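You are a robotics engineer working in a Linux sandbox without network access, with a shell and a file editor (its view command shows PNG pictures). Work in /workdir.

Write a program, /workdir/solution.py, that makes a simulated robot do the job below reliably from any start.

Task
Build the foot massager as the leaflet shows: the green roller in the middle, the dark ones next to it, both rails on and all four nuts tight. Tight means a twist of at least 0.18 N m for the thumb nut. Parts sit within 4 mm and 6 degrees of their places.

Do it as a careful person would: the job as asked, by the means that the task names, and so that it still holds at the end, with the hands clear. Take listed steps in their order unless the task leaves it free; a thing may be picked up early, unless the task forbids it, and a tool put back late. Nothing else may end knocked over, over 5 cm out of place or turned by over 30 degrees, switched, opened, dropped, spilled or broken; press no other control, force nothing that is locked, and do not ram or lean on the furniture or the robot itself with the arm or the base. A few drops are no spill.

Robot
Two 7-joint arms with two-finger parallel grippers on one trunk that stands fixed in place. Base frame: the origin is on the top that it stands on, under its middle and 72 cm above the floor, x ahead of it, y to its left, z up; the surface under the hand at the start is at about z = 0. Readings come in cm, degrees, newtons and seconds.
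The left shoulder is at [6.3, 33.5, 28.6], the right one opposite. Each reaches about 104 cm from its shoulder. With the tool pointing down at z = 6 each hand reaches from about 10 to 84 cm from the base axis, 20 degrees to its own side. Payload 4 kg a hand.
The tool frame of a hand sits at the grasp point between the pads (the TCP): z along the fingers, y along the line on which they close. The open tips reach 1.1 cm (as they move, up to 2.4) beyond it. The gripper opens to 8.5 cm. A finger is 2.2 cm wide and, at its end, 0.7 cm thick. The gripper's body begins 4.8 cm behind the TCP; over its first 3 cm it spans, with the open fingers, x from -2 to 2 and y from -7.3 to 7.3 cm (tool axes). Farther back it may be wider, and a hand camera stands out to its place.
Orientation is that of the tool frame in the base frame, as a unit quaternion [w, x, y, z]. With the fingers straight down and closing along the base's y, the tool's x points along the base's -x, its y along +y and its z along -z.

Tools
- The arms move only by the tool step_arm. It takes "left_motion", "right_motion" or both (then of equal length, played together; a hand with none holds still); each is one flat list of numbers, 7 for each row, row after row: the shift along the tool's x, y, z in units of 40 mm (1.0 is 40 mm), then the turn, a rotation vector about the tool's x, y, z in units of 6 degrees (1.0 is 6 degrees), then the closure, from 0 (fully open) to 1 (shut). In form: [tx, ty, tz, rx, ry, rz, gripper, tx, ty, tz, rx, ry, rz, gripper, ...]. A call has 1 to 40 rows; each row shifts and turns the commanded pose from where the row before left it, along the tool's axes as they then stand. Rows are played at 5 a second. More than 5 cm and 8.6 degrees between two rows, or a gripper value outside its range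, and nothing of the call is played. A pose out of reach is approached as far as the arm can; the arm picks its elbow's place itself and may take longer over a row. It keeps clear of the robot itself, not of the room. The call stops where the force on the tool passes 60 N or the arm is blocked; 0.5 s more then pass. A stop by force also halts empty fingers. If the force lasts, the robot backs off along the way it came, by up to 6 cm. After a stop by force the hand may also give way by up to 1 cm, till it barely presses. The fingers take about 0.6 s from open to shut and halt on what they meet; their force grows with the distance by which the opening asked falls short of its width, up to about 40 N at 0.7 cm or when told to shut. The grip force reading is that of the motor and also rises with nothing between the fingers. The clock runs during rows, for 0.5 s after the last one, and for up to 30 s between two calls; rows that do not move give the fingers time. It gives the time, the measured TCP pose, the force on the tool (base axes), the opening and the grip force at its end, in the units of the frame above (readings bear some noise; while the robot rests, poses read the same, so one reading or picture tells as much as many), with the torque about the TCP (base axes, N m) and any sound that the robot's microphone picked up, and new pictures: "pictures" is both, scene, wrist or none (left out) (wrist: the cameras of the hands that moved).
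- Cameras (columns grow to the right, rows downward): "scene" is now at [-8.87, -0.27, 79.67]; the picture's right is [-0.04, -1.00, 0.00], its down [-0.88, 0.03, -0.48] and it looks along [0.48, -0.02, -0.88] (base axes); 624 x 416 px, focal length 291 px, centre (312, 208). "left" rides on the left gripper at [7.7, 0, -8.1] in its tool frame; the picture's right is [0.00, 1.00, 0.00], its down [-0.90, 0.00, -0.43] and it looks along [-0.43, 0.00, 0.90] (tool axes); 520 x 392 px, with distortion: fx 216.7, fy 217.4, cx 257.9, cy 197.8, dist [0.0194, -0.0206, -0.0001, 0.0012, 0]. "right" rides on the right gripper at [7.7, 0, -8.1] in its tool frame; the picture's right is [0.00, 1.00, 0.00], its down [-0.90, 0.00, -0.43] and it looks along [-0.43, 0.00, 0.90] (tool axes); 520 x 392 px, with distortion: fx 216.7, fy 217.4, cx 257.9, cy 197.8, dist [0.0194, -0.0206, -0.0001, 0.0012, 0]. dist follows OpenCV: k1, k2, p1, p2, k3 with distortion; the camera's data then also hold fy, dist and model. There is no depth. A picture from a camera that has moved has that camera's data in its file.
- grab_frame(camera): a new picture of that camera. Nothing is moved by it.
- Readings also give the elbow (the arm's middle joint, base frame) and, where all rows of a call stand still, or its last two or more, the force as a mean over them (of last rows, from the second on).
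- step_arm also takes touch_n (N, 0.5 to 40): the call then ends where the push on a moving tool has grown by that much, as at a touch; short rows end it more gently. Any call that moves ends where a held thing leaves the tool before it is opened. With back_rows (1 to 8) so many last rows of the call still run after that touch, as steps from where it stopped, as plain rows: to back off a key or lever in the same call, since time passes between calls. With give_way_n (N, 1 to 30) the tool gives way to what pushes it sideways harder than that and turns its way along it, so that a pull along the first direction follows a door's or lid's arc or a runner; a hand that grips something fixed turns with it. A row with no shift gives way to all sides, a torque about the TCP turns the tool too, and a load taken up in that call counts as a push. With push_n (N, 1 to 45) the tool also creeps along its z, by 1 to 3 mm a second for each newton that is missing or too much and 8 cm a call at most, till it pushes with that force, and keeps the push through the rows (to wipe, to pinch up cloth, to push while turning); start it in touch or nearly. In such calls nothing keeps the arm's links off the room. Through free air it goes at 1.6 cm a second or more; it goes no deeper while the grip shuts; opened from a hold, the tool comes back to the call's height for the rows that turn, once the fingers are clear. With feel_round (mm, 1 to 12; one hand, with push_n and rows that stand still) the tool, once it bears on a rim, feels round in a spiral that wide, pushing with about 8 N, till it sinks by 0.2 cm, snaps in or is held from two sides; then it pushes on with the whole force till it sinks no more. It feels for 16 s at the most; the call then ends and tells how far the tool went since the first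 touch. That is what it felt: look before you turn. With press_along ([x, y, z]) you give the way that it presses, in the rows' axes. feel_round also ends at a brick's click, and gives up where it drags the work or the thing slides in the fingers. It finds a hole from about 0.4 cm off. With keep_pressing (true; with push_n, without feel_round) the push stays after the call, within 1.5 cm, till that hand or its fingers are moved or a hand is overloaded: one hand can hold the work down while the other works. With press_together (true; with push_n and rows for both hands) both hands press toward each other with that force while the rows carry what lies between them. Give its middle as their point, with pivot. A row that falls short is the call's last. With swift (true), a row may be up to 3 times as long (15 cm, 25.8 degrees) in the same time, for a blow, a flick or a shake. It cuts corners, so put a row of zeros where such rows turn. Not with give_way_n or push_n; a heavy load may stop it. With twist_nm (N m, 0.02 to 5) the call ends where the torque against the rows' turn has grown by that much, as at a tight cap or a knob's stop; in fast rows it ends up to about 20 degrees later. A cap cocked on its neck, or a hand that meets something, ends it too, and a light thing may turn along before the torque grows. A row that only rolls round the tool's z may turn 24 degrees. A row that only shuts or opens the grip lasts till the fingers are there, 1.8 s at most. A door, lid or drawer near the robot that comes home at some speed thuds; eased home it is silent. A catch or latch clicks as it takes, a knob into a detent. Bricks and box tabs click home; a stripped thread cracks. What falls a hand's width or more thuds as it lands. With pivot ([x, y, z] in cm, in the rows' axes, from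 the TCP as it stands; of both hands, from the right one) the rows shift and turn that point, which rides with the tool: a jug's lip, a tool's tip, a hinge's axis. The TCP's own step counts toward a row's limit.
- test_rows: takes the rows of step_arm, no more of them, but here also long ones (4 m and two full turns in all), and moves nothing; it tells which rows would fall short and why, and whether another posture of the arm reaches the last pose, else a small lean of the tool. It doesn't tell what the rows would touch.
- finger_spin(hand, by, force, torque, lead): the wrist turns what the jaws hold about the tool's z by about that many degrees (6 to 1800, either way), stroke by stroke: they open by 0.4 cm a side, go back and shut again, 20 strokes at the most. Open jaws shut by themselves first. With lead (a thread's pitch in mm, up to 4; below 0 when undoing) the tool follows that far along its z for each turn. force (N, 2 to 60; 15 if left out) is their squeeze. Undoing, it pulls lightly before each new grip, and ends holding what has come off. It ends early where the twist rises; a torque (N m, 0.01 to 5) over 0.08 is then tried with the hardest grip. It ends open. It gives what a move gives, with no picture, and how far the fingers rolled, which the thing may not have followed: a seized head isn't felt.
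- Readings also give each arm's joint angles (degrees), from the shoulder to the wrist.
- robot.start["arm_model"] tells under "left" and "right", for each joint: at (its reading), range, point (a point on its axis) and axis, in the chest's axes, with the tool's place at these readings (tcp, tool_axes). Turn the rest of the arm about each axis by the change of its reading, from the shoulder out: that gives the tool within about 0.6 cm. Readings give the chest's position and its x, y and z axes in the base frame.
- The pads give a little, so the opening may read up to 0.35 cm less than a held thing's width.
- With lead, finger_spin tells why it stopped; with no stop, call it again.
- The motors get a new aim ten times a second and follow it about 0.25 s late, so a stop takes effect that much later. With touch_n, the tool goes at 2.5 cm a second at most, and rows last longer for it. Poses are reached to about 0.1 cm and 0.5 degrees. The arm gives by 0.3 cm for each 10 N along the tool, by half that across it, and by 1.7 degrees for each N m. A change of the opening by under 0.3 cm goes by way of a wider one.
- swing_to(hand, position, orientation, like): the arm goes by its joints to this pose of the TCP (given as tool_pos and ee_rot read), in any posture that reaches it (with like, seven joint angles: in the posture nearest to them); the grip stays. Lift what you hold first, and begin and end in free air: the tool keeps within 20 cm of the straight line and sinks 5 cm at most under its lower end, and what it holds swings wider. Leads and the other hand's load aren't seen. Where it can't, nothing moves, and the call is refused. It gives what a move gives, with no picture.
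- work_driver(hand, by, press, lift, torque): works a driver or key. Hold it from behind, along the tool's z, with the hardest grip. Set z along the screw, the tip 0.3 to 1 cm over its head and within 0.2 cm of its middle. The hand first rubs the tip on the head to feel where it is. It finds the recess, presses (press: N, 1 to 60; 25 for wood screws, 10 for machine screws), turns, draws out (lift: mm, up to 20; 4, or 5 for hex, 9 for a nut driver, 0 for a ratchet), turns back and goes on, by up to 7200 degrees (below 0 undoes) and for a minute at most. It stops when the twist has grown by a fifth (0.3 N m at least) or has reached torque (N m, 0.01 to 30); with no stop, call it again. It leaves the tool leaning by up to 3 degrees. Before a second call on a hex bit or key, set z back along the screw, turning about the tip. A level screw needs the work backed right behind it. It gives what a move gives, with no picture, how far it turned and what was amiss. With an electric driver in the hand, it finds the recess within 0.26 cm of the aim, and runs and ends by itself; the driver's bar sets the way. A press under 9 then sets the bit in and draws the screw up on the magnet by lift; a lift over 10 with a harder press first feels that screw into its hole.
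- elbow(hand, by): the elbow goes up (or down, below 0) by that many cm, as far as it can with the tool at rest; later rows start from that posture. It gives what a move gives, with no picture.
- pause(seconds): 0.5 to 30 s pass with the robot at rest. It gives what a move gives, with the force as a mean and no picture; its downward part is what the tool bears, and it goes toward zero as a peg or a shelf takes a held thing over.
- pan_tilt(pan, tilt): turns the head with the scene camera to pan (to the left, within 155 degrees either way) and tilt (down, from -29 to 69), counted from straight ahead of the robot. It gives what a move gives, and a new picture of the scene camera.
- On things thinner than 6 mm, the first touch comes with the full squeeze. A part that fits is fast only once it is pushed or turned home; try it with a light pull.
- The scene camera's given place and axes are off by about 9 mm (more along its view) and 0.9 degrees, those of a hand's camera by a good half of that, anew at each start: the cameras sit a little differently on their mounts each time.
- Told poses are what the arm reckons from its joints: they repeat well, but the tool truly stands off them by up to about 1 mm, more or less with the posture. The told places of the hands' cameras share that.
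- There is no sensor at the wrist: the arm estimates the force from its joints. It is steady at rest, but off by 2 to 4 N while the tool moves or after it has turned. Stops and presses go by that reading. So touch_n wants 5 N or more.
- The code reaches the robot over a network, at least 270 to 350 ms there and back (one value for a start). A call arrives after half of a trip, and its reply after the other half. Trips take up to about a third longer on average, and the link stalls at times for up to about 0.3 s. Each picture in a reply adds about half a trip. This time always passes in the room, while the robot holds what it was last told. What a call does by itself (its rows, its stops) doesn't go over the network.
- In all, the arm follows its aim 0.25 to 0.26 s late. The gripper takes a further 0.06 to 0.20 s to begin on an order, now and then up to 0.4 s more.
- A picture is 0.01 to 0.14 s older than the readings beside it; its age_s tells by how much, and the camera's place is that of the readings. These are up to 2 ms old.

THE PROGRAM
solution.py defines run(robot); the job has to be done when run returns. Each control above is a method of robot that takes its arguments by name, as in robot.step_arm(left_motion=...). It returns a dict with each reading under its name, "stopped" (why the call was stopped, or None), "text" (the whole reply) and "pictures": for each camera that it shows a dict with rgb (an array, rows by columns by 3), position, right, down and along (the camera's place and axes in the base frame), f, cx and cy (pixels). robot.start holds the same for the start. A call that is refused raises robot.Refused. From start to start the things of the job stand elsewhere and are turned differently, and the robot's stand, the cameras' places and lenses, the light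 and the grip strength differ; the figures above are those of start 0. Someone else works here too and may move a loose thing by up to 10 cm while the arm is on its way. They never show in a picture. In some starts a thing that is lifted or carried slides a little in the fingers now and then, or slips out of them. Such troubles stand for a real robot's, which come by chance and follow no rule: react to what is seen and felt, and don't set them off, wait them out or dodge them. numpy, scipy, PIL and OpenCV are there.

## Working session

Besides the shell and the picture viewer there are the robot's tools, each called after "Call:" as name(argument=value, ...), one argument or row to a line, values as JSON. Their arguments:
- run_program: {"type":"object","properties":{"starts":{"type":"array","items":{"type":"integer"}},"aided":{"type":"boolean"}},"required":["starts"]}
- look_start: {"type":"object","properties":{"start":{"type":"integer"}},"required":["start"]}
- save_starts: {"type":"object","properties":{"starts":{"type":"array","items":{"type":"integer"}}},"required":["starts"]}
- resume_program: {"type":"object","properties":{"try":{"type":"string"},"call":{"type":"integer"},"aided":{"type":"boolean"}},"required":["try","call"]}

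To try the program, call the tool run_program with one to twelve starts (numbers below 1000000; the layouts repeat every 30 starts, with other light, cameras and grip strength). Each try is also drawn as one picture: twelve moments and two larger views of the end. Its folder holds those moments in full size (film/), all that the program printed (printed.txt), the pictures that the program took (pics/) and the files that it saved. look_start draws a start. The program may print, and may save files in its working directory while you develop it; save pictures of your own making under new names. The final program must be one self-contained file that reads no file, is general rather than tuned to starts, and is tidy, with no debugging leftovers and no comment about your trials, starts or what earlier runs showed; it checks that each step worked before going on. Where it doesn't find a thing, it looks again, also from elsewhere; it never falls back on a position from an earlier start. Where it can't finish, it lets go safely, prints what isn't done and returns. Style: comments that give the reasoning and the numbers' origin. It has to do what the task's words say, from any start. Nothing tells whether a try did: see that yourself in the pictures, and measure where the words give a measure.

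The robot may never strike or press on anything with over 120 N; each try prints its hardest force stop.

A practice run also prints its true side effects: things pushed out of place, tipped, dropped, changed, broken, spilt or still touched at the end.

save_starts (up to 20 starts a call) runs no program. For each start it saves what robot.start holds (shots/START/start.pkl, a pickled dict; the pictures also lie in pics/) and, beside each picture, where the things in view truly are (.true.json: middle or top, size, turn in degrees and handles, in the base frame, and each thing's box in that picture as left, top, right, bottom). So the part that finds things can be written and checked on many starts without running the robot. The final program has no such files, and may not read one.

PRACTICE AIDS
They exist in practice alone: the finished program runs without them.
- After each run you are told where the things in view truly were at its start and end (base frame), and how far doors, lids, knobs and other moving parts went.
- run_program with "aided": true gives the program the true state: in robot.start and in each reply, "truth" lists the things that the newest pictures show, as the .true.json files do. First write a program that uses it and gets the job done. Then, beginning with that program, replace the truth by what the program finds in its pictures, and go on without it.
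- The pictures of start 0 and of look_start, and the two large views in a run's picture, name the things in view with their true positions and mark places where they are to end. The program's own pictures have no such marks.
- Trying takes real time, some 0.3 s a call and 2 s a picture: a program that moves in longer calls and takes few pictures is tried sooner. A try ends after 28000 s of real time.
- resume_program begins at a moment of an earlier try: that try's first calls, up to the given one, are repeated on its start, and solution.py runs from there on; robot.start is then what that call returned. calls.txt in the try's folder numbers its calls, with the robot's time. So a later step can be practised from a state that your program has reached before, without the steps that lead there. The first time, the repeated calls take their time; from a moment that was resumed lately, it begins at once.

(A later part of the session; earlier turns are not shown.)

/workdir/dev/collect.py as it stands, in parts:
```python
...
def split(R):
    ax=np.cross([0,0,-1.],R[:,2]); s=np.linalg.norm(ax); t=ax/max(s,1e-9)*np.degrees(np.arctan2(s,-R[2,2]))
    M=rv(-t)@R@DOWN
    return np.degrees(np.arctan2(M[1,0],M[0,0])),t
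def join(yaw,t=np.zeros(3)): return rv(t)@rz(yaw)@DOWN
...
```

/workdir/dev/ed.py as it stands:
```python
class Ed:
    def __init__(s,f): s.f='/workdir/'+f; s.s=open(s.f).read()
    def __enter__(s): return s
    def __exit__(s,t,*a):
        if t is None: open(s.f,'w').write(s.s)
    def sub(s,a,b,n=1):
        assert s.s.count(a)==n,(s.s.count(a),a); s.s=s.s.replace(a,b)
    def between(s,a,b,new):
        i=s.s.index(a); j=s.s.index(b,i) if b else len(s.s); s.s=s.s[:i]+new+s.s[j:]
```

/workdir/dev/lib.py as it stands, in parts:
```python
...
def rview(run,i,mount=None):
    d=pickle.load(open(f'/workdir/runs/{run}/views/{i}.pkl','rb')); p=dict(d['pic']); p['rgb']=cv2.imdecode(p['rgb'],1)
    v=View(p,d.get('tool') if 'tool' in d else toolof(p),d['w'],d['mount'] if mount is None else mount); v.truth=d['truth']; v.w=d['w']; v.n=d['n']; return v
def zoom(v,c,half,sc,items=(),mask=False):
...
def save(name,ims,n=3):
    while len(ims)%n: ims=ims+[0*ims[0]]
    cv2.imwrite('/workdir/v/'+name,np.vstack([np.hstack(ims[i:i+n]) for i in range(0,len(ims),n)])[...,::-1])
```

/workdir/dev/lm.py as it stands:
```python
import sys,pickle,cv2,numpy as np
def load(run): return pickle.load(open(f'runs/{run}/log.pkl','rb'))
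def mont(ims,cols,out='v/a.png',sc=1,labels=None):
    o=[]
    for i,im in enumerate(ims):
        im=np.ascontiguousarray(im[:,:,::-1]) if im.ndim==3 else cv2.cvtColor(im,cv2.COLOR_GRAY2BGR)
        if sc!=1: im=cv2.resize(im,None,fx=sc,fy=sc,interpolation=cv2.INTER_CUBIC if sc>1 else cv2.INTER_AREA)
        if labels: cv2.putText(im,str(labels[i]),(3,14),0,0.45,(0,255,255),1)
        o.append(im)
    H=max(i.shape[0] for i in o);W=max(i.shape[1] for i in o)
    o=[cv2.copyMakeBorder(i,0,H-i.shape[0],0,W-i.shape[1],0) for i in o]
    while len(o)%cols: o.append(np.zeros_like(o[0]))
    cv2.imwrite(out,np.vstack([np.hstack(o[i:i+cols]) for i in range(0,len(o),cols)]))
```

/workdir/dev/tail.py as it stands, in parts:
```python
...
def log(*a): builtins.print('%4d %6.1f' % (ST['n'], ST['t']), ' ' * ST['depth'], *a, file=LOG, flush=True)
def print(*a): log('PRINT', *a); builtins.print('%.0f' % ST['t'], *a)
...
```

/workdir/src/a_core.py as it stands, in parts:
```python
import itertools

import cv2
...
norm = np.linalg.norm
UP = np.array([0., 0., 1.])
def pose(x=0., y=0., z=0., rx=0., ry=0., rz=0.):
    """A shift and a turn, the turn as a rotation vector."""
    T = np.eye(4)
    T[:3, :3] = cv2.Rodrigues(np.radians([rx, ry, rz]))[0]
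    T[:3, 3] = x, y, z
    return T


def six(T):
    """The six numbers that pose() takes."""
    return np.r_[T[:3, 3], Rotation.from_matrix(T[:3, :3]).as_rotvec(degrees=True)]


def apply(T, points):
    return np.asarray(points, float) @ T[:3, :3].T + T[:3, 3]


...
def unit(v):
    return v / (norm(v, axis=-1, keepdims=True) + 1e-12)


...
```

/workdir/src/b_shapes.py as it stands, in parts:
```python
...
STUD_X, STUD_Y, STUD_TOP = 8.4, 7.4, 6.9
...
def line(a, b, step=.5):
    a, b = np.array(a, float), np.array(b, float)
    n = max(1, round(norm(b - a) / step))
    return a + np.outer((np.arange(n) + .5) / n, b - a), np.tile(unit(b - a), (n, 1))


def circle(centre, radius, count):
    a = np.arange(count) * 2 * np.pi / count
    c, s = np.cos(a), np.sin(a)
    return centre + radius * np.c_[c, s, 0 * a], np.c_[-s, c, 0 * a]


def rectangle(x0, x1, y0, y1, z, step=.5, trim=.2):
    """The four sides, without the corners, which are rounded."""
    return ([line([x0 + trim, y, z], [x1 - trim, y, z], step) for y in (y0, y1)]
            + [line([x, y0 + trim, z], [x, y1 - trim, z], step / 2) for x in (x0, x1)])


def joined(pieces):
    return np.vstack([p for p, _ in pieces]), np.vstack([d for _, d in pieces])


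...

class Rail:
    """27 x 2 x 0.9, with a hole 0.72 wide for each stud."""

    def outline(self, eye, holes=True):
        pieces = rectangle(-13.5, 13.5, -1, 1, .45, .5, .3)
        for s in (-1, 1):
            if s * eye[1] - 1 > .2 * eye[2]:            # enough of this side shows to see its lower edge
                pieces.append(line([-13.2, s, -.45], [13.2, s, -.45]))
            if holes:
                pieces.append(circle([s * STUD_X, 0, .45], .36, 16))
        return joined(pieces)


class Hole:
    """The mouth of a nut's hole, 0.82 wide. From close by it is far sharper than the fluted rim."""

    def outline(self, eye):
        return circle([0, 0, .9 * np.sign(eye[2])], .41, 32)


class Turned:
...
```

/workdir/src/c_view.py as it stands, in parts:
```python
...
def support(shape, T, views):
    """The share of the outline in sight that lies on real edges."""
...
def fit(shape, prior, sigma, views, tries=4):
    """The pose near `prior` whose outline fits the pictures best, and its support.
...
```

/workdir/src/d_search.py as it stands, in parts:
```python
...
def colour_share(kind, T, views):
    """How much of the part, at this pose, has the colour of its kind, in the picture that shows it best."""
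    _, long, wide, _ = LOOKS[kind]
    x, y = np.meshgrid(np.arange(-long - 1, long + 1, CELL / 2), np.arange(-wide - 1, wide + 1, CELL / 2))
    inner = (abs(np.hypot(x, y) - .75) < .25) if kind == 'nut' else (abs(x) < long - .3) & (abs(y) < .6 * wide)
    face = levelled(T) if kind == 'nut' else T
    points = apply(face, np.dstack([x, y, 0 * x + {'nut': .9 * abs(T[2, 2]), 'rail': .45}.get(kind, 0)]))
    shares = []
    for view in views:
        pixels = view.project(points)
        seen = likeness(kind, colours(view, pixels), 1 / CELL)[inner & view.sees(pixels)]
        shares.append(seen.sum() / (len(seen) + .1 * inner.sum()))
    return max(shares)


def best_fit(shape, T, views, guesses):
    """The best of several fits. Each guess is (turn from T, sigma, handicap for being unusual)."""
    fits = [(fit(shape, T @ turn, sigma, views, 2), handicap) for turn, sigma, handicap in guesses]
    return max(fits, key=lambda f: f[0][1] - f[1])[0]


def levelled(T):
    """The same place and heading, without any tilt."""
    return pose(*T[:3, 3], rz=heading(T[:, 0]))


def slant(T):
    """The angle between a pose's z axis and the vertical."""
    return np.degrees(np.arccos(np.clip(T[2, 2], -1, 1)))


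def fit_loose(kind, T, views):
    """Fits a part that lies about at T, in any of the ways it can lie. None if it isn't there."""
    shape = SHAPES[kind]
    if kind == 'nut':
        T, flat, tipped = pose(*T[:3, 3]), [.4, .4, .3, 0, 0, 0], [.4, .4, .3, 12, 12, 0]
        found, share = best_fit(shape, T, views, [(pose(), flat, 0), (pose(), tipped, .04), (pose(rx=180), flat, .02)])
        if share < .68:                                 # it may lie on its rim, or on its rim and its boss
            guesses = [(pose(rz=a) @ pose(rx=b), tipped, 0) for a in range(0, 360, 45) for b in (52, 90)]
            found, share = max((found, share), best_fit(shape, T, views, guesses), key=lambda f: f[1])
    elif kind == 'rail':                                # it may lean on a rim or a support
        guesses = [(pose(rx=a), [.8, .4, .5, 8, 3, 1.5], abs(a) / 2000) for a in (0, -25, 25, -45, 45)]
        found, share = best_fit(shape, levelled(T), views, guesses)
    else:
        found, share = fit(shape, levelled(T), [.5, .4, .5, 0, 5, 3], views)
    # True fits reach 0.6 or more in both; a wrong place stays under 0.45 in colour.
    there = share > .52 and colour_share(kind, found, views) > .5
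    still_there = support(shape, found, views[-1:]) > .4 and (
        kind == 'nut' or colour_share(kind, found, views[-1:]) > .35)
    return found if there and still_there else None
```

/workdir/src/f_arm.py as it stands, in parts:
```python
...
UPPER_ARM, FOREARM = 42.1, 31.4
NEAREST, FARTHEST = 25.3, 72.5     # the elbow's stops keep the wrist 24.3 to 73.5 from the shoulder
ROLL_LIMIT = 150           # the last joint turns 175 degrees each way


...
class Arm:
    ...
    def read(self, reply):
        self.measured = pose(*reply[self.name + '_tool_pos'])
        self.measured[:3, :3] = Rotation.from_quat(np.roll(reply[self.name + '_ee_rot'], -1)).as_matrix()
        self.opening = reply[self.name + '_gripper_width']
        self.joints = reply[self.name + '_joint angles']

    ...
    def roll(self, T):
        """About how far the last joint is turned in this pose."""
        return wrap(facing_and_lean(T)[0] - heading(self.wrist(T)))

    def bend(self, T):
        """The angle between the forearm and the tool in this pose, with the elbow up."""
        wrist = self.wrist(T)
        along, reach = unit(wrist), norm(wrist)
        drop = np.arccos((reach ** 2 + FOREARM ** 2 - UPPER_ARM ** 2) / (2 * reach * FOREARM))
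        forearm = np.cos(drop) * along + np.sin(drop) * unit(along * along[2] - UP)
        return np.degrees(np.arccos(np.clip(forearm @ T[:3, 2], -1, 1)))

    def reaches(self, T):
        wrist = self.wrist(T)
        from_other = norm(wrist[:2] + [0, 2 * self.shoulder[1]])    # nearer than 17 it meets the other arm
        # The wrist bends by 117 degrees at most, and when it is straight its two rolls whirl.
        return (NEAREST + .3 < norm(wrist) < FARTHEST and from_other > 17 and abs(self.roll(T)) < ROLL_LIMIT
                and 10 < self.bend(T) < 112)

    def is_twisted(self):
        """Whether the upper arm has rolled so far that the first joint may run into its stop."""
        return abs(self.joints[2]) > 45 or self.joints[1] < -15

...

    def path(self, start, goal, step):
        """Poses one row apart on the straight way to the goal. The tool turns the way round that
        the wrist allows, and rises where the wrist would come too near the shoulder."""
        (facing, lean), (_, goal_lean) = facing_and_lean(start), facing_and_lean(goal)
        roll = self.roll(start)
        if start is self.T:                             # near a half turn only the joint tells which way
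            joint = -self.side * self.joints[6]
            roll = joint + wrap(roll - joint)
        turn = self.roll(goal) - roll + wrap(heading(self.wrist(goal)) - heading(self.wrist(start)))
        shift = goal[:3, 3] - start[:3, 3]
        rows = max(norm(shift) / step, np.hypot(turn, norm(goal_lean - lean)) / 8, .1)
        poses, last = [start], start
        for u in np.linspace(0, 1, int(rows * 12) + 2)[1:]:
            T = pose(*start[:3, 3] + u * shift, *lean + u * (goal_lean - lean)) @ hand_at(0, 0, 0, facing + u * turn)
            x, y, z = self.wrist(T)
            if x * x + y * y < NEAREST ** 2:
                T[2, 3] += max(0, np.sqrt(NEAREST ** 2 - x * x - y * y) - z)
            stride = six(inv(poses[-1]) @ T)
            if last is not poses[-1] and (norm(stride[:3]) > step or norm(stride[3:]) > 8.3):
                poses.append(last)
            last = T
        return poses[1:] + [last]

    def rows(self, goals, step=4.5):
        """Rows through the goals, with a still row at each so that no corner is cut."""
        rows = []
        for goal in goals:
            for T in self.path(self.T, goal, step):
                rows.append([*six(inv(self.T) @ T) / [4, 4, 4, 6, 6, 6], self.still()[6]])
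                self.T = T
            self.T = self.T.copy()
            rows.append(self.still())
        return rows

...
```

```bash
cd /workdir && cat > dev/railset.py <<'E'
import re,os
def railset():
    out=[]
    for f in sorted(glob.glob('/workdir/runs/01[0-9]_start*/log.txt')):
        run=f.split('/')[-2]; seen=set()
        for l in open(f):
            m=re.search(r'fit_loose \[rail \[([v0-9 ]+)\]\] -> (.*) TRUE (\[.*\]) y(\S+) t(\d+)',l)
            if m and os.path.exists(f'/workdir/runs/{run}/views'):
                ids=[int(x[1:]) for x in m[1].split()]; c=eval(m[3]); key=(tuple(c),m[5])
                if key in seen or len(ids)>2: continue
                v=rview(run,ids[-1])
                if norm(v.tool[:2,3]-c[:2])>9: continue
                seen.add(key); out.append((run,ids,c,float(m[4]),int(m[5]),m[2]))
    return out
E
cat > /tmp/t2.py <<'E'
exec(open('/workdir/dev/lib.py').read()); exec(open('/workdir/dev/railset.py').read())
R=railset(); pickle.dump(R,open('/tmp/rs.pkl','wb'))
for r in R: print(r)
E
python /tmp/t2.py | cut -c1-130
```

```text
('015_start0', [25, 26], [36.0, 46.5, 2.2], 0.0, 0, '<36.02 46.55 2.11 h-0.0 s1.1>')
('015_start0', [36, 37], [34.5, -40.5, 1.5], -22.0, 5, '<34.47 -40.53 1.49 h158.1 s4.8>')
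('015_start1', [25, 26], [31.0, 41.5, 2.2], 0.0, 0, '<31.01 41.50 2.15 h-0.1 s0.9>')
('015_start1', [36, 37], [37.6, -44.0, 1.5], -113.0, 3, '<37.58 -44.06 1.57 h67.0 s3.4>')
('015_start28', [25, 26], [31.0, 41.5, 2.2], 0.0, 0, '<31.05 41.49 2.11 h-0.0 s2.4>')
('015_start28', [30, 31], [38.8, -37.9, 1.7], -14.0, 23, '<38.93 -38.02 1.52 h166.1 s14.3>')
('017_start1', [30, 31], [31.0, 41.5, 2.2], 0.0, 0, '<31.03 41.48 2.15 h-0.1 s1.0>')
('017_start1', [41, 42], [37.6, -44.0, 1.5], -113.0, 3, '<37.60 -44.08 1.44 h67.1 s2.8>')
('017_start11', [30, 31], [31.0, 41.5, 2.2], 0.0, 0, '<31.05 41.64 2.17 h-0.1 s7.5>')
('017_start11', [41, 42], [27.9, -49.3, 1.1], -25.0, 6, '<27.93 -49.31 0.97 h154.8 s4.2>')
('017_start23', [32, 33], [36.0, 36.5, 2.2], 0.0, 0, '<35.92 36.53 2.11 h-0.1 s1.7>')
('017_start23', [43, 44], [37.5, -47.6, 1.4], -153.0, 4, '<37.59 -47.54 1.39 h27.0 s6.8>')
('017_start28', [48, 49], [31.0, 41.5, 2.2], 0.0, 0, '<31.02 41.50 2.08 h-0.0 s1.7>')
('017_start28', [60, 61], [38.8, -37.9, 1.7], -14.0, 23, '<38.93 -38.02 1.53 h166.2 s14.0>')
('017_start3', [30, 31], [29.4, -48.6, 1.1], 161.0, 7, '<29.34 -48.59 1.02 h161.3 s6.6>')
('017_start3', [41, 42], [24.5, 43.3, 1.8], 173.0, 22, '<24.64 43.32 1.68 h173.3 s19.7>')
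('017_start4', [30, 31], [31.0, 41.5, 2.2], 0.0, 0, '<30.97 41.55 2.14 h-0.0 s1.9>')
('017_start4', [41, 42], [35.8, -42.6, 1.4], -26.0, 4, '<35.78 -42.77 0.80 h154.8 s9.4>')
('017_start6', [32, 33], [36.0, 31.5, 2.2], 0.0, 0, '<35.94 31.51 2.17 h-0.1 s2.4>')
('017_start6', [43, 44], [37.0, -57.9, 1.0], -167.0, 8, '<36.91 -57.86 1.10 h13.3 s8.7>')
('017_start7', [30, 31], [36.0, 41.5, 2.2], 0.0, 0, '<36.00 41.53 2.16 h-0.2 s1.4>')
('017_start7', [41, 42], [31.7, -48.3, 1.1], 17.0, 7, '<31.73 -48.30 1.04 h16.8 s7.5>')
('019_start32', [34, 35], [31.0, -51.5, 2.2], 0.0, 0, '<30.99 -51.48 2.14 h-0.1 s0.9>')
('019_start32', [45, 46], [31.0, 31.5, 2.2], 0.0, 0, '<30.99 31.53 2.13 h-0.1 s2.4>')
('019_start34', [31, 32], [31.0, 41.5, 2.2], 0.0, 0, '<30.94 41.57 2.16 h-0.1 s4.8>')
('019_start34', [42, 43], [35.8, -42.6, 1.4], -26.0, 4, '<35.80 -42.58 1.34 h153.7 s5.6>')
('019_start35', [30, 31], [31.0, 51.5, 2.2], 0.0, 0, '<30.88 51.55 2.14 h0.1 s1.1>')
('019_start35', [41, 42], [26.8, -36.1, 1.4], 89.0, 4, '<26.89 -36.05 1.38 h88.7 s4.5>')
('019_start38', [31, 32], [36.7, -51.9, 1.4], 157.0, 4, '<36.59 -51.81 1.33 h156.8 s4.3>')
('019_start38', [35, 36], [36.0, 36.5, 2.2], 0.0, 0, '<35.96 36.55 2.17 h0.0 s1.6>')
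('019_start38', [46, 47], [35.3, -57.3, 0.5], 170.0, 0, '<35.19 -57.27 0.42 h169.6 s0.6>')
('019_start45', [30, 31], [31.0, 46.5, 2.2], 0.0, 0, '<30.98 46.45 2.12 h-0.1 s0.8>')
('019_start45', [41, 42], [42.0, -34.3, 2.0], -179.0, 39, '<41.96 -34.32 1.93 h0.8 s5.2>')
('019_start45', [45, 46], [42.0, -34.3, 2.0], -179.0, 90, '<42.43 -34.40 -0.56 h0.3 s51.5>')
('019_start47', [34, 35], [31.0, 41.5, 2.2], 0.0, 0, '<30.92 41.45 2.20 h-0.3 s3.6>')
('019_start47', [45, 46], [25.8, -46.4, 1.4], -89.0, 4, '<25.76 -46.42 1.40 h90.7 s4.2>')
('019_start49', [32, 33], [36.0, 41.5, 2.2], 0.0, 0, '<35.98 41.56 2.13 h-0.0 s6.4>')
('019_start49', [43, 44], [41.2, -46.8, 0.5], 178.0, 0, '<41.16 -46.68 0.46 h177.8 s1.2>')
('019_start49', [102, 103], [25.8, 1.3, 6.7], -109.0, 102, '<25.99 1.31 6.90 h71.1 s57.4>')
('019_start54', [32, 33], [31.0, 41.5, 2.2], 0.0, 0, '<31.04 41.55 2.13 h-0.1 s2.3>')
('019_start54', [43, 44], [40.4, -39.3, 1.8], 20.0, 27, '<40.41 -39.34 1.79 h19.3 s24.4>')
('019_start56', [36, 37], [36.1, -37.8, 1.6], -169.0, 3, '<36.13 -37.69 1.55 h10.9 s2.9>')
('019_start56', [47, 48], [32.3, 43.0, 1.7], 171.0, 14, '<32.35 43.04 1.63 h170.8 s12.4>')
('019_start57', [40, 41], [38.7, -34.3, 1.6], -3.0, 0, '<38.76 -34.31 1.53 h177.0 s0.3>')
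('019_start57', [53, 54], [33.1, 56.5, 0.5], -179.0, 0, '<32.98 56.48 0.49 h1.4 s1.8>')
('019_start57', [79, 80], [34.6, 8.1, 5.3], 89.0, 0, '<34.31 9.11 0.47 h89.2 s17.9>')
('019_start57', [83, 84], [34.6, 8.0, 5.3], 89.0, 0, '<35.25 9.90 1.87 h89.4 s24.2>')
```

```bash
cd /workdir && cat > /tmp/t3.py <<'E'
exec(open('/workdir/dev/lib.py').read())
class Box:
    def outline(self,eye):
        return joined([line([-13.5,y,z],[13.5,y,z],1) for y in (-1,1) for z in (-.45,.45)]+[line([x,-1,z],[x,1,z],.3) for x in (-13.5,13.5) for z in (-.45,.45)]+[circle([s*8.4,0,.45],.36,8) for s in (-1,1)])
ims=[]
for run,i,T,px in (('019_start45',42,pose(42,-34.3,1.96,rz=1)@pose(rx=39),10.5),('019_start45',47,pose(42,-34.3,2.0,rz=1)@pose(rx=90),10.5),('019_start45',41,pose(42,-34.3,1.96,rz=1)@pose(rx=39),8),
   ('019_start45',31,pose(31,46.5,2.15),10.5),('019_start45',30,pose(31,46.5,2.15),8),('019_start45',46,pose(42,-34.3,2.0,rz=1)@pose(rx=90),6)):
    v=rview(run,i); c=apply(T,[px,0,0]); ims.append(zoom(v,c,55,4,[(Box(),T)]))
save('a.png',ims,3)
E
python /tmp/t3.py
```

```text
(no output)
```

View /workdir/v/a.png

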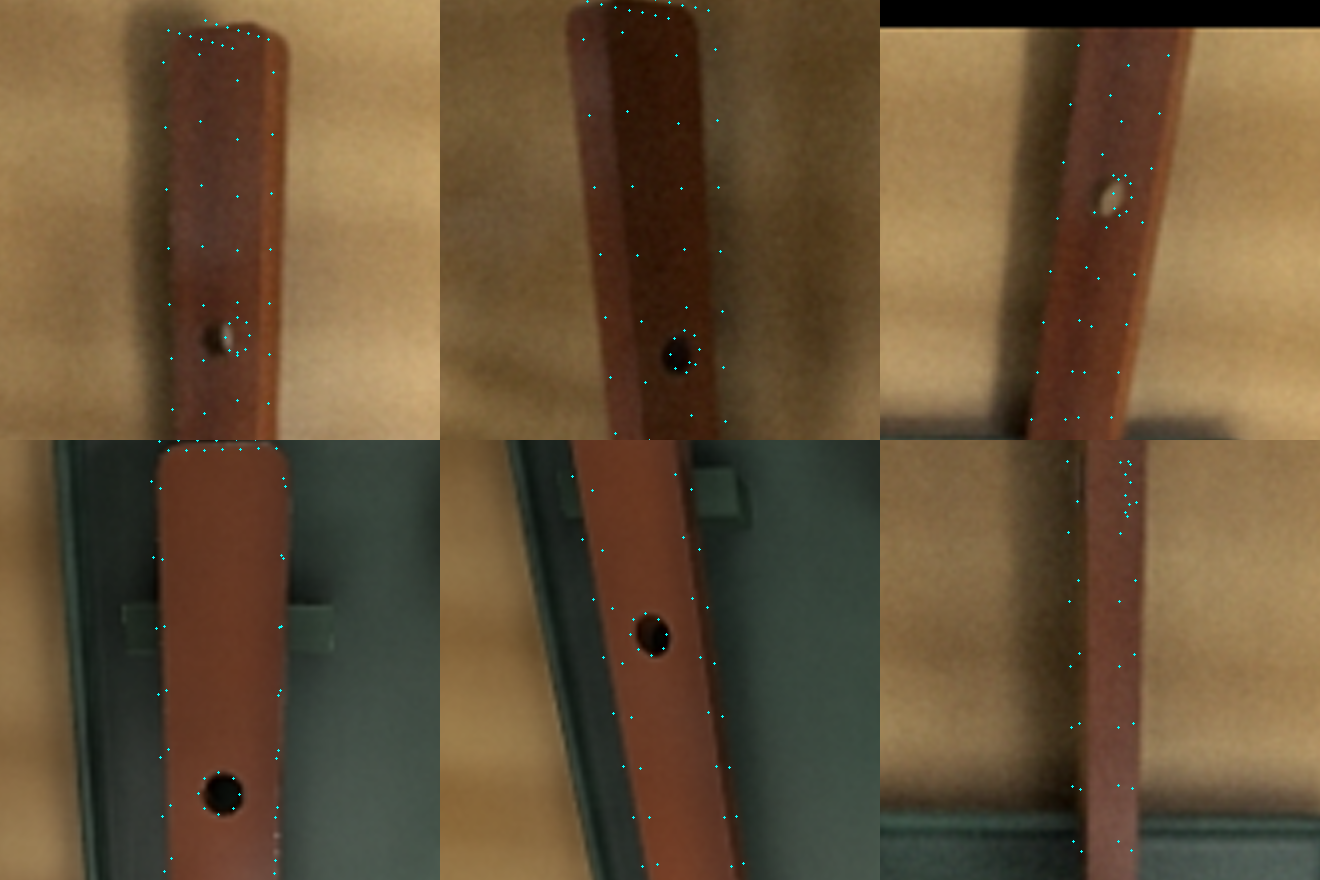

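```bash
cd /workdir && sed -i 's/rx=39/rx=-39/g' /tmp/t3.py && python /tmp/t3.py
```

```text
(no output)
```

View /workdir/v/a.png

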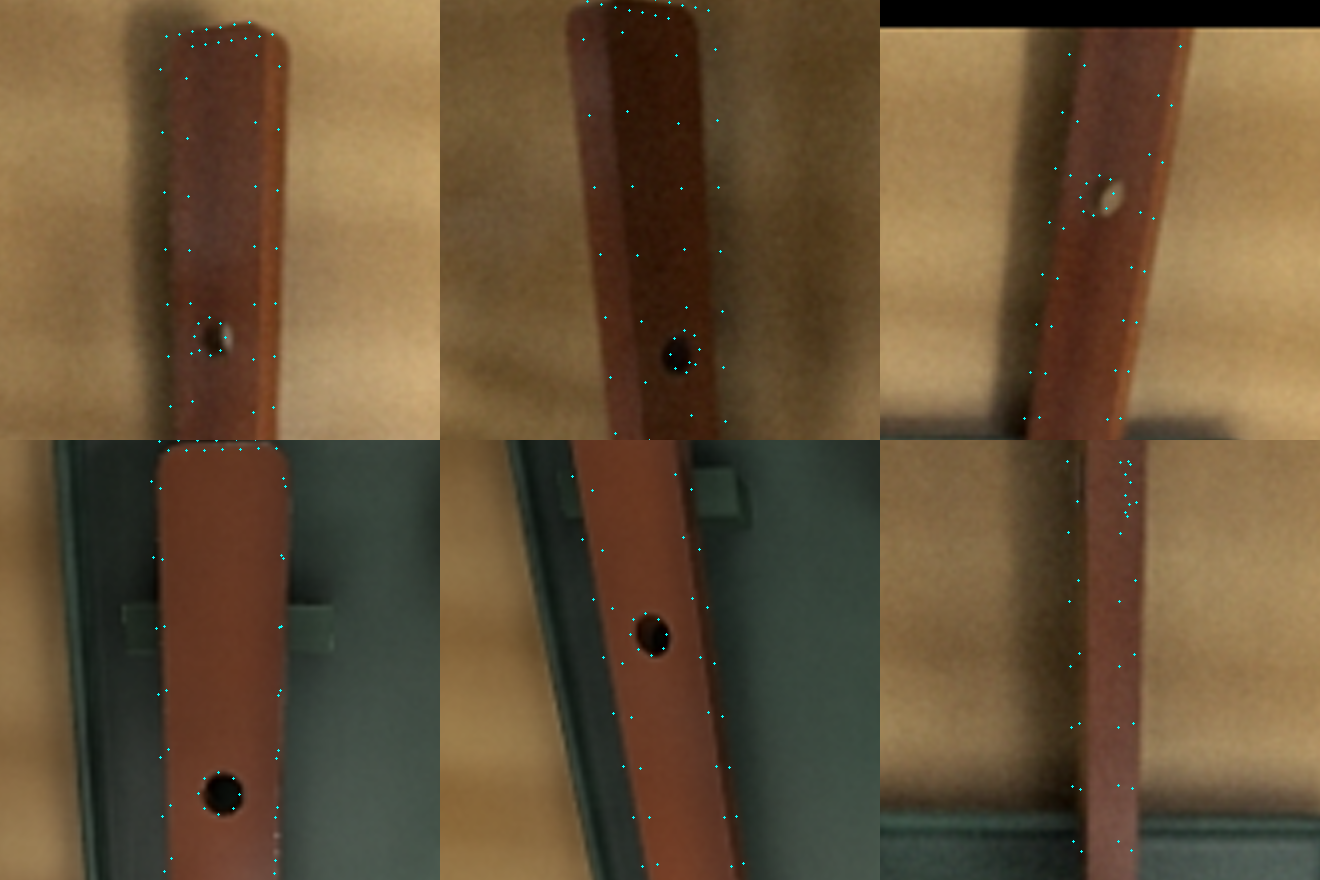

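```bash
cd /workdir && cat > /tmp/t4.py <<'E'
exec(open('/workdir/dev/lib.py').read())
cv2.setNumThreads(1)
R=pickle.load(open('/tmp/rs.pkl','rb'))[:-2]
R=[r for r in R if r[4]>10 or r[0] in ('017_start11','019_start34','019_start49','017_start4','017_start23','019_start47','015_start0')]
class RailX:
    def __init__(s,c,crease,n): s.c,s.crease,s.n=c,crease,n
    def outline(s,eye):
        c=s.c; V=np.array([(a*y,b*z) for a in (-1,1) for b in (-1,1) for y,z in ((1,.45-c),(1-c,.45))])
        ray=V-eye[1:]; ang=np.arctan2(ray[:,0]*eye[2]-ray[:,1]*eye[1],-ray@eye[1:])
        edges=[V[ang.argmin()],V[ang.argmax()]]
        near,top=np.sign(eye[1:])
        if s.crease and abs(eye[1])-1>.2*abs(eye[2]) and abs(eye[2])>.3*abs(eye[1]): edges.append((near*(1-c/2),top*(.45-c/2)))
        pieces=[line([-13.2,*e],[13.2,*e],.5 if k<2 else s.crease) for k,e in enumerate(edges)]
        for x in (-1,1):
            if abs(eye[2])>.5*abs(eye[1]):
                pieces+=[line([x*13.5,-.7,.45*top],[x*13.5,.7,.45*top],.25),circle([x*8.4,0,.45*top],.36,s.n)]
            else: pieces+=[line([x*13.5,.8*near,-.35],[x*13.5,.8*near,.35],.15)]
        return joined(pieces)
var=eval(sys.argv[1])
for run,ids,c,yaw,tilt,_ in R:
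    views=[rview(run,i) for i in ids]; T=pose(*(np.array(c)+[.3,-.2,.2]),rz=yaw+.7); out=[]
    for a in var:
        sh=RailX(*a) if a else Rail()
        fits=[fit(sh,T@pose(rx=r),[.8,.4,.5,8,4,1.5],views,2) for r in (0,-22,22,-45,45,-68,68,90)]
        sl=[min(slant(f[0]),180-slant(f[0])) for f in fits]; k=int(np.argmax([f[1] for f in fits]))
        other=max([f[1] for f,s_ in zip(fits,sl) if abs(s_-min(tilt,180-tilt))>15]+[0])
        out.append('%3.0f z%+.2f %.2f/%.2f'%(sl[k],fits[k][0][2,3]-c[2],fits[k][1],other))
    print(run,'%3d'%tilt,' | '.join(out),flush=True)
E
(python /tmp/t4.py "[None,(.1,0,32),(.1,.5,32)]" > /tmp/o1 & python /tmp/t4.py "[(.15,0,32),(.15,1,48),(.05,1,48)]" > /tmp/o2; wait); paste /tmp/o1 <(cut -d' ' -f2- /tmp/o2 | cut -c4-)
```

```text
015_start0   0   1 z-0.09 0.95/0.68 |   0 z-0.06 0.91/0.68 |   1 z-0.08 0.91/0.63	   3 z-0.06 0.88/0.63 |   3 z-0.07 0.89/0.60 |   0 z-0.08 0.94/0.60
015_start0   5   4 z-0.01 0.92/0.62 |   5 z+0.01 0.92/0.64 |   4 z+0.00 0.92/0.57	   4 z+0.02 0.90/0.60 |   4 z+0.00 0.91/0.58 |   5 z-0.01 0.93/0.57
015_start28  23  14 z-0.18 0.78/0.61 |  23 z-0.09 0.83/0.56 |  23 z-0.09 0.83/0.63	  23 z-0.07 0.81/0.69 |  23 z-0.09 0.80/0.49 |  24 z-0.12 0.83/0.49
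017_start11   0   7 z-0.02 0.87/0.57 |   2 z+0.04 0.78/0.62 |  10 z+0.02 0.77/0.74	   1 z+0.08 0.77/0.64 |  10 z+0.05 0.75/0.68 |   1 z+0.04 0.77/0.52
017_start11   6   5 z-0.13 0.88/0.66 |   6 z-0.08 0.84/0.62 |   3 z-0.13 0.85/0.59	   5 z-0.07 0.81/0.63 |   3 z-0.10 0.82/0.55 |   6 z-0.10 0.86/0.57
017_start23   0   1 z-0.08 0.94/0.60 |   0 z-0.06 0.92/0.66 |   3 z-0.08 0.92/0.58	   1 z-0.06 0.89/0.67 |   2 z-0.08 0.90/0.60 |   1 z-0.08 0.94/0.60
017_start23   4   6 z-0.01 0.87/0.55 |   3 z+0.06 0.79/0.61 |   4 z+0.02 0.80/0.61	   4 z+0.10 0.77/0.62 |   6 z+0.09 0.77/0.56 |   4 z+0.02 0.80/0.53
017_start28  23  19 z-0.15 0.81/0.64 |  23 z-0.08 0.85/0.71 |  23 z-0.08 0.85/0.67	  22 z-0.06 0.84/0.72 |  23 z-0.08 0.83/0.51 |  23 z-0.10 0.84/0.49
017_start3  22  20 z-0.12 0.90/0.66 |  19 z+0.01 0.87/0.79 |  17 z-0.02 0.88/0.70	  15 z+0.04 0.83/0.67 |  17 z+0.04 0.83/0.60 |  20 z-0.04 0.89/0.67
017_start4   0   1 z-0.06 0.93/0.68 |   1 z-0.04 0.91/0.66 |   1 z-0.05 0.92/0.55	   1 z-0.03 0.88/0.64 |   1 z-0.05 0.89/0.57 |   1 z-0.06 0.93/0.56
017_start4   4  12 z-0.61 0.86/0.84 |  18 z-0.06 0.84/0.83 |  19 z-0.05 0.84/0.84	  18 z-0.06 0.85/0.84 |  18 z-0.05 0.85/0.84 |  19 z-0.01 0.82/0.82
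019_start34   0   4 z-0.03 0.89/0.83 |  15 z-0.04 0.82/0.82 |  17 z-0.05 0.82/0.82	  17 z-0.03 0.81/0.81 |  18 z-0.04 0.78/0.78 |  17 z-0.07 0.79/0.79
019_start34   4   6 z+0.00 0.90/0.88 |  16 z-0.11 0.85/0.85 |  16 z-0.11 0.86/0.85	  19 z-0.08 0.86/0.85 |  16 z-0.07 0.84/0.84 |  18 z-0.06 0.83/0.71
019_start45  39  42 z-0.04 0.87/0.70 |  35 z+0.02 0.86/0.72 |  38 z+0.01 0.84/0.72	  33 z+0.05 0.82/0.71 |  36 z+0.01 0.81/0.70 |  38 z-0.02 0.86/0.68
019_start45  90  85 z-0.20 0.84/0.60 |  85 z-0.15 0.80/0.65 |  85 z-0.15 0.80/0.59	  82 z-0.04 0.81/0.67 |  82 z-0.04 0.81/0.58 |  86 z-0.22 0.82/0.53
019_start47   0   5 z-0.01 0.90/0.58 |   0 z-0.01 0.84/0.65 |   6 z-0.01 0.83/0.58	   1 z+0.01 0.82/0.66 |   3 z+0.01 0.82/0.55 |   1 z-0.03 0.86/0.53
019_start47   4   4 z-0.01 0.88/0.69 |   4 z+0.03 0.87/0.62 |   5 z+0.01 0.88/0.56	   4 z+0.04 0.84/0.63 |   4 z+0.02 0.85/0.60 |   5 z+0.00 0.89/0.59
019_start49   0   6 z-0.06 0.90/0.57 |   1 z-0.01 0.81/0.79 |   3 z-0.03 0.82/0.78	   1 z+0.02 0.81/0.79 |   8 z+0.01 0.80/0.56 |   0 z-0.01 0.82/0.55
019_start49   0   2 z-0.04 0.88/0.67 |   1 z-0.01 0.84/0.62 |   1 z-0.01 0.86/0.53	   2 z+0.00 0.83/0.73 |   1 z-0.02 0.82/0.58 |   0 z-0.02 0.85/0.53
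019_start49 102  69 z-0.01 0.71/0.70 |  78 z+0.03 0.83/0.72 |  78 z-0.01 0.83/0.59	  71 z+0.16 0.74/0.73 |  79 z+0.01 0.77/0.66 |  78 z+0.00 0.86/0.57
019_start54  27  26 z+0.02 0.89/0.58 |  24 z+0.00 0.86/0.66 |  24 z+0.00 0.86/0.59	  23 z+0.03 0.81/0.66 |  23 z+0.02 0.81/0.56 |  25 z-0.01 0.87/0.55
019_start56  14  12 z-0.07 0.91/0.73 |  11 z+0.07 0.87/0.72 |  10 z+0.06 0.89/0.63	   6 z+0.09 0.82/0.74 |   8 z+0.08 0.83/0.66 |  12 z+0.01 0.89/0.65
```

```bash
cd /workdir && for k in rail nut; do echo $k; for f in runs/01[5-9]_start*/log.txt; do grep -A4 "plan \[ $k" $f | grep "set_fingers \[ [a-z]* 0\]" | awk '{printf "%s ", $NF}'; done; echo; done; grep -B6 "did not close on the nut" runs/019_start34/log.txt | cut -c1-200
```

```text
rail
1.99 2.04 2.05 2.0 1.99 1.99 2.01 2.08 2.01 2.05 2.0 2.0 2.0 2.0 2.01 2.01 2.0 2.04 2.04 2.0 1.99 2.03 0.0 2.0 2.0 2.0 0.92 1.98 1.98 2.09 2.09 0.91 2.0 2.0 2.0 2.04 1.98 1.98 
nut
2.41 2.41 2.41 2.52 2.53 2.4 2.55 2.55 2.53 2.68 2.53 2.53 2.39 2.57 2.51 2.48 2.41 2.51 2.57 2.57 2.51 2.59 2.41 2.41 2.41 2.6 2.4 2.4 2.68 2.4 2.52 2.6 2.52 2.52 2.4 2.52 2.6 2.6 0.0 2.4 2.52 2.49 2.6 2.53 2.49 2.6 2.52 2.39 2.39 2.4 2.4 2.4 2.56 2.4 2.48 2.48 2.52 2.39 2.6 2.6 2.41 2.44 
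 182  613.9   plan [ nut [[-1 -1] [-1 1] [1 -1]] [left right]] -> [3.83 right <19.91 -24.82 3.43 f30.0 l18> <0.65 0.00 2.00 f0.0 l18> 4.05] 
 184  621.2    best_fit [nut [v59 v60]] -> [<19.41 -25.21 1.39 h-0.0 s0.0> 0.69] 
 184  621.2   fit_loose [nut [v59 v60]] -> <19.41 -25.21 1.39 h-0.0 s0.0> TRUE [19.4, -25.2, 1.4] y-137.0 t0
 184  621.2   plan [ nut [[-1 -1] [-1 1] [1 -1]] [right]] -> [5.38 right <20.04 -25.04 3.39 f15.0 l18> <0.65 0.00 2.00 f0.0 l18> 4.05] 
 186  626.2   feel [ right] -> 0.00 <20.04 -25.04 3.39 f15.0 l18> at <19.98 -25.04 3.38 f15.1 l18>
 187  627.6   set_fingers [ right 0] -> None 0.0
 187  627.6  PRINT Trying again: the fingers did not close on the nut.
```

```bash
cd /workdir && cp -r src src_019 && python - <<'E'
import sys; sys.path.insert(0,'dev')
from ed import Ed
with Ed('src/a_core.py') as e:
    e.sub("import itertools\n","import collections\nimport copy\nimport itertools\n")
with Ed('src/b_shapes.py') as e:
    e.between("class Rail:","class Hole:",'''class Rail:
    """27 x 2 x 0.9, with a hole 0.72 wide for each stud. Its two faces look alike."""

    def outline(self, eye, holes=True):
        near, top = np.copysign([1, .45], eye[1:])
        aside, over = abs(eye[1:]) - [1, .45]           # how far the eye stands off a side and a face
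        pieces = [line([-13.2, near, top], [13.2, near, top])]
        if over > .1 * aside:
            pieces = rectangle(-13.5, 13.5, -1, 1, top, .5, .3)
        if aside > .2 * over:
            pieces.append(line([-13.2, near, -top], [13.2, near, -top]))
        for end in (-1, 1):
            if over < .5 * aside:
                pieces.append(line([end * 13.5, .8 * near, -.35], [end * 13.5, .8 * near, .35], .15))
            elif holes:
                pieces.append(circle([end * STUD_X, 0, top], .36, 28))
        return joined(pieces)


''')
with Ed('src/d_search.py') as e:
    e.sub("{'nut': .9 * abs(T[2, 2]), 'rail': .45}.get(kind, 0)]))",".9 * abs(T[2, 2]) * (kind == 'nut')]))")
    e.sub('''def slant(T):''','''def unrolled(T):
    """The same place and x axis, with the y axis level."""
    return levelled(T) @ pose(ry=-np.degrees(np.arcsin(T[2, 0])))


def slant(T):''')
    e.between("    elif kind == 'rail':                                # it may lean","    # True fits reach",'''    elif kind == 'rail':                                # it may lean on something or stand on its edge
        found, rolls = T, (0, -22, 22, -45, 45, -68, 68, 90)
        for sigma in ([1, .6, .6, 8, 4, 2], [.4, .2, .2, 8, 1.5, .7]):      # first its line, then its roll
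            found, share = best_fit(shape, unrolled(found), views, [(pose(rx=a), sigma, abs(a) / 3000) for a in rolls])
        found = found @ pose(rx=180 * (found[2, 2] < 0))
    else:
        found, share = fit(shape, unrolled(T), [.5, .4, .5, 0, 5, 3], views)
''')
with Ed('src/f_arm.py') as e:
    e.sub("NEAREST, FARTHEST = 25.3, 72.5     # the elbow's stops keep the wrist 24.3 to 73.5 from the shoulder\n",
"""NEAREST, FARTHEST = 25.3, 72.5     # the elbow's stops keep the wrist 24.3 to 73.5 from the shoulder
LEAST_TILT = 8             # of the upper arm: upright, it is in line with the first joint and the elbow strays
""")
    e.between("    def reaches(self, T):","    def is_twisted",'''    def way_out(self, T, tilt=LEAST_TILT, margin=0.):
        """The level shift that takes the wrist far enough from both shoulders; zero if it is."""
        wrist = self.wrist(T)
        elbow = apply(pose(ry=tilt), UPPER_ARM * UP)
        own = max(np.sqrt(max(0, NEAREST ** 2 - wrist[2] ** 2)),
                  np.sqrt(max(0, FOREARM ** 2 - (wrist[2] - elbow[2]) ** 2)) + elbow[0])
        # Nearer than 17 to the other shoulder, it meets the other arm.
        zones = (wrist * [1, 1, 0], own), (wrist * [1, 1, 0] + [0, 2 * self.shoulder[1], 0], 17)
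        return sum(unit(away) * max(0, radius + margin - norm(away)) for away, radius in zones)

    def reaches(self, T):
        # The wrist bends by 117 degrees at most, and when it is straight its two rolls whirl.
        return (norm(self.wrist(T)) < FARTHEST and not self.way_out(T, margin=.4).any()
                and abs(self.roll(T)) < ROLL_LIMIT and 10 < self.bend(T) < 112)

''')
    e.sub("    def path(self, start, goal, step):","    def path(self, start, goal, step, tilt=LEAST_TILT):")
    e.sub("the wrist allows, and rises where the wrist would come too near the shoulder.","the wrist allows, and swerves where the wrist would come too near a shoulder.")
    e.sub("        poses, last = [start], start\n","        poses, last, astray = [start], start, self.way_out(start, tilt)\n")
    e.between("            x, y, z = self.wrist(T)\n","            stride = six(","            T[:3, 3] += self.way_out(T, tilt) - (1 - u) * astray\n")
    e.sub("    def rows(self, goals, step=4.5):","    def rows(self, goals, step=4.5, tilt=LEAST_TILT):")
    e.sub("self.path(self.T, goal, step):","self.path(self.T, goal, step, tilt):")
E
cat > /tmp/t5.py <<'E'
exec(open('/workdir/dev/lib.py').read())
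cv2.setNumThreads(1)
R=pickle.load(open('/tmp/rs.pkl','rb'))[:-2]
R=[r for r in R if r[4]>10 or r[0] in ('017_start11','019_start34','019_start49','017_start4','017_start23','019_start47','015_start0')]
rng=np.random.default_rng(int(sys.argv[1]))
for run,ids,c,yaw,tilt,_ in R:
    views=[rview(run,i) for i in ids]; T=pose(*(np.array(c)+rng.normal(size=3)*[.6,.5,.4]),rz=yaw+rng.normal()); t=time.time()
    F=fit_loose('rail',T,views)
    print(run,'%3d'%tilt,None if F is None else '%3.0f %s %.2f %.2f'%(slant(F),F[:3,3]-c,support(Rail(),F,views),colour_share('rail',F,views)),'%.1fs'%(time.time()-t),flush=True)
E
(python /tmp/t5.py 1 > /tmp/o1 & python /tmp/t5.py 2 > /tmp/o2; wait); paste /tmp/o1 <(cut -d' ' -f2- /tmp/o2 | cut -c4-)
```

```text
015_start0   0   1 [ 0.02  0.05 -0.09] 0.95 0.89 5.0s	   1 [ 0.02  0.05 -0.09] 0.94 0.89 5.0s
015_start0   5   5 [-0.03 -0.03 -0.01] 0.93 0.88 5.0s	   5 [-0.03 -0.03 -0.01] 0.93 0.88 5.3s
015_start28  23  14 [ 0.13 -0.12 -0.17] 0.78 0.89 5.0s	  14 [ 0.13 -0.12 -0.17] 0.78 0.89 5.2s
017_start11   0   7 [ 0.04  0.14 -0.02] 0.84 0.88 4.8s	   7 [ 0.04  0.14 -0.02] 0.84 0.88 4.8s
017_start11   6   4 [ 0.02 -0.   -0.13] 0.87 0.87 5.4s	   4 [ 0.02 -0.   -0.13] 0.87 0.87 5.4s
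017_start23   0   2 [-0.08  0.03 -0.09] 0.94 0.89 5.0s	   2 [-0.08  0.03 -0.09] 0.94 0.89 5.3s
017_start23   4   4 [ 0.07  0.07 -0.01] 0.82 0.71 4.8s	   4 [ 0.07  0.07 -0.01] 0.82 0.71 5.2s
017_start28  23  14 [ 0.13 -0.12 -0.16] 0.80 0.89 5.1s	  14 [ 0.13 -0.12 -0.16] 0.80 0.89 5.0s
017_start3  22  20 [ 0.13  0.01 -0.1 ] 0.89 0.91 5.2s	  20 [ 0.13  0.01 -0.1 ] 0.89 0.91 5.1s
017_start4   0   2 [-0.03  0.05 -0.06] 0.93 0.89 5.2s	   2 [-0.03  0.05 -0.06] 0.93 0.89 5.1s
017_start4   4   3 [0.03 0.09 0.01] 0.76 0.88 4.5s	   3 [0.03 0.09 0.01] 0.76 0.88 4.9s
019_start34   0   3 [-0.06  0.05 -0.02] 0.81 0.89 4.9s	   4 [-0.05  0.07 -0.05] 0.86 0.89 4.8s
019_start34   4   8 [-0.02  0.01 -0.07] 0.88 0.90 4.6s	   8 [-0.02  0.01 -0.07] 0.88 0.90 5.0s
019_start45  39  42 [-0.03 -0.06 -0.05] 0.86 0.91 4.7s	  42 [-0.03 -0.06 -0.05] 0.86 0.91 4.5s
019_start45  90  89 [-0.09 -0.1  -0.15] 0.94 0.90 4.9s	  89 [-0.09 -0.1  -0.15] 0.94 0.90 5.0s
019_start47   0   4 [-0.07 -0.05 -0.02] 0.89 0.89 4.9s	   4 [-0.07 -0.05 -0.02] 0.89 0.89 4.1s
019_start47   4   4 [-0.04 -0.03 -0.  ] 0.89 0.90 5.3s	   4 [-0.04 -0.03 -0.  ] 0.89 0.90 5.3s
019_start49   0   6 [-0.02  0.06 -0.06] 0.88 0.89 5.1s	   6 [-0.02  0.06 -0.06] 0.88 0.89 5.1s
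019_start49   0   1 [-0.04  0.12 -0.05] 0.86 0.91 4.8s	   1 [-0.04  0.12 -0.05] 0.86 0.91 5.0s
019_start49 102  78 [-0.06  0.07 -0.01] 0.86 0.91 4.6s	  78 [-0.06  0.07 -0.01] 0.86 0.91 4.8s
019_start54  27  25 [ 0.   -0.04  0.  ] 0.87 0.91 4.0s	  25 [ 0.   -0.04  0.  ] 0.87 0.91 4.9s
019_start56  14  12 [ 0.04  0.05 -0.08] 0.90 0.91 4.6s	  12 [ 0.04  0.05 -0.08] 0.90 0.91 4.3s
```

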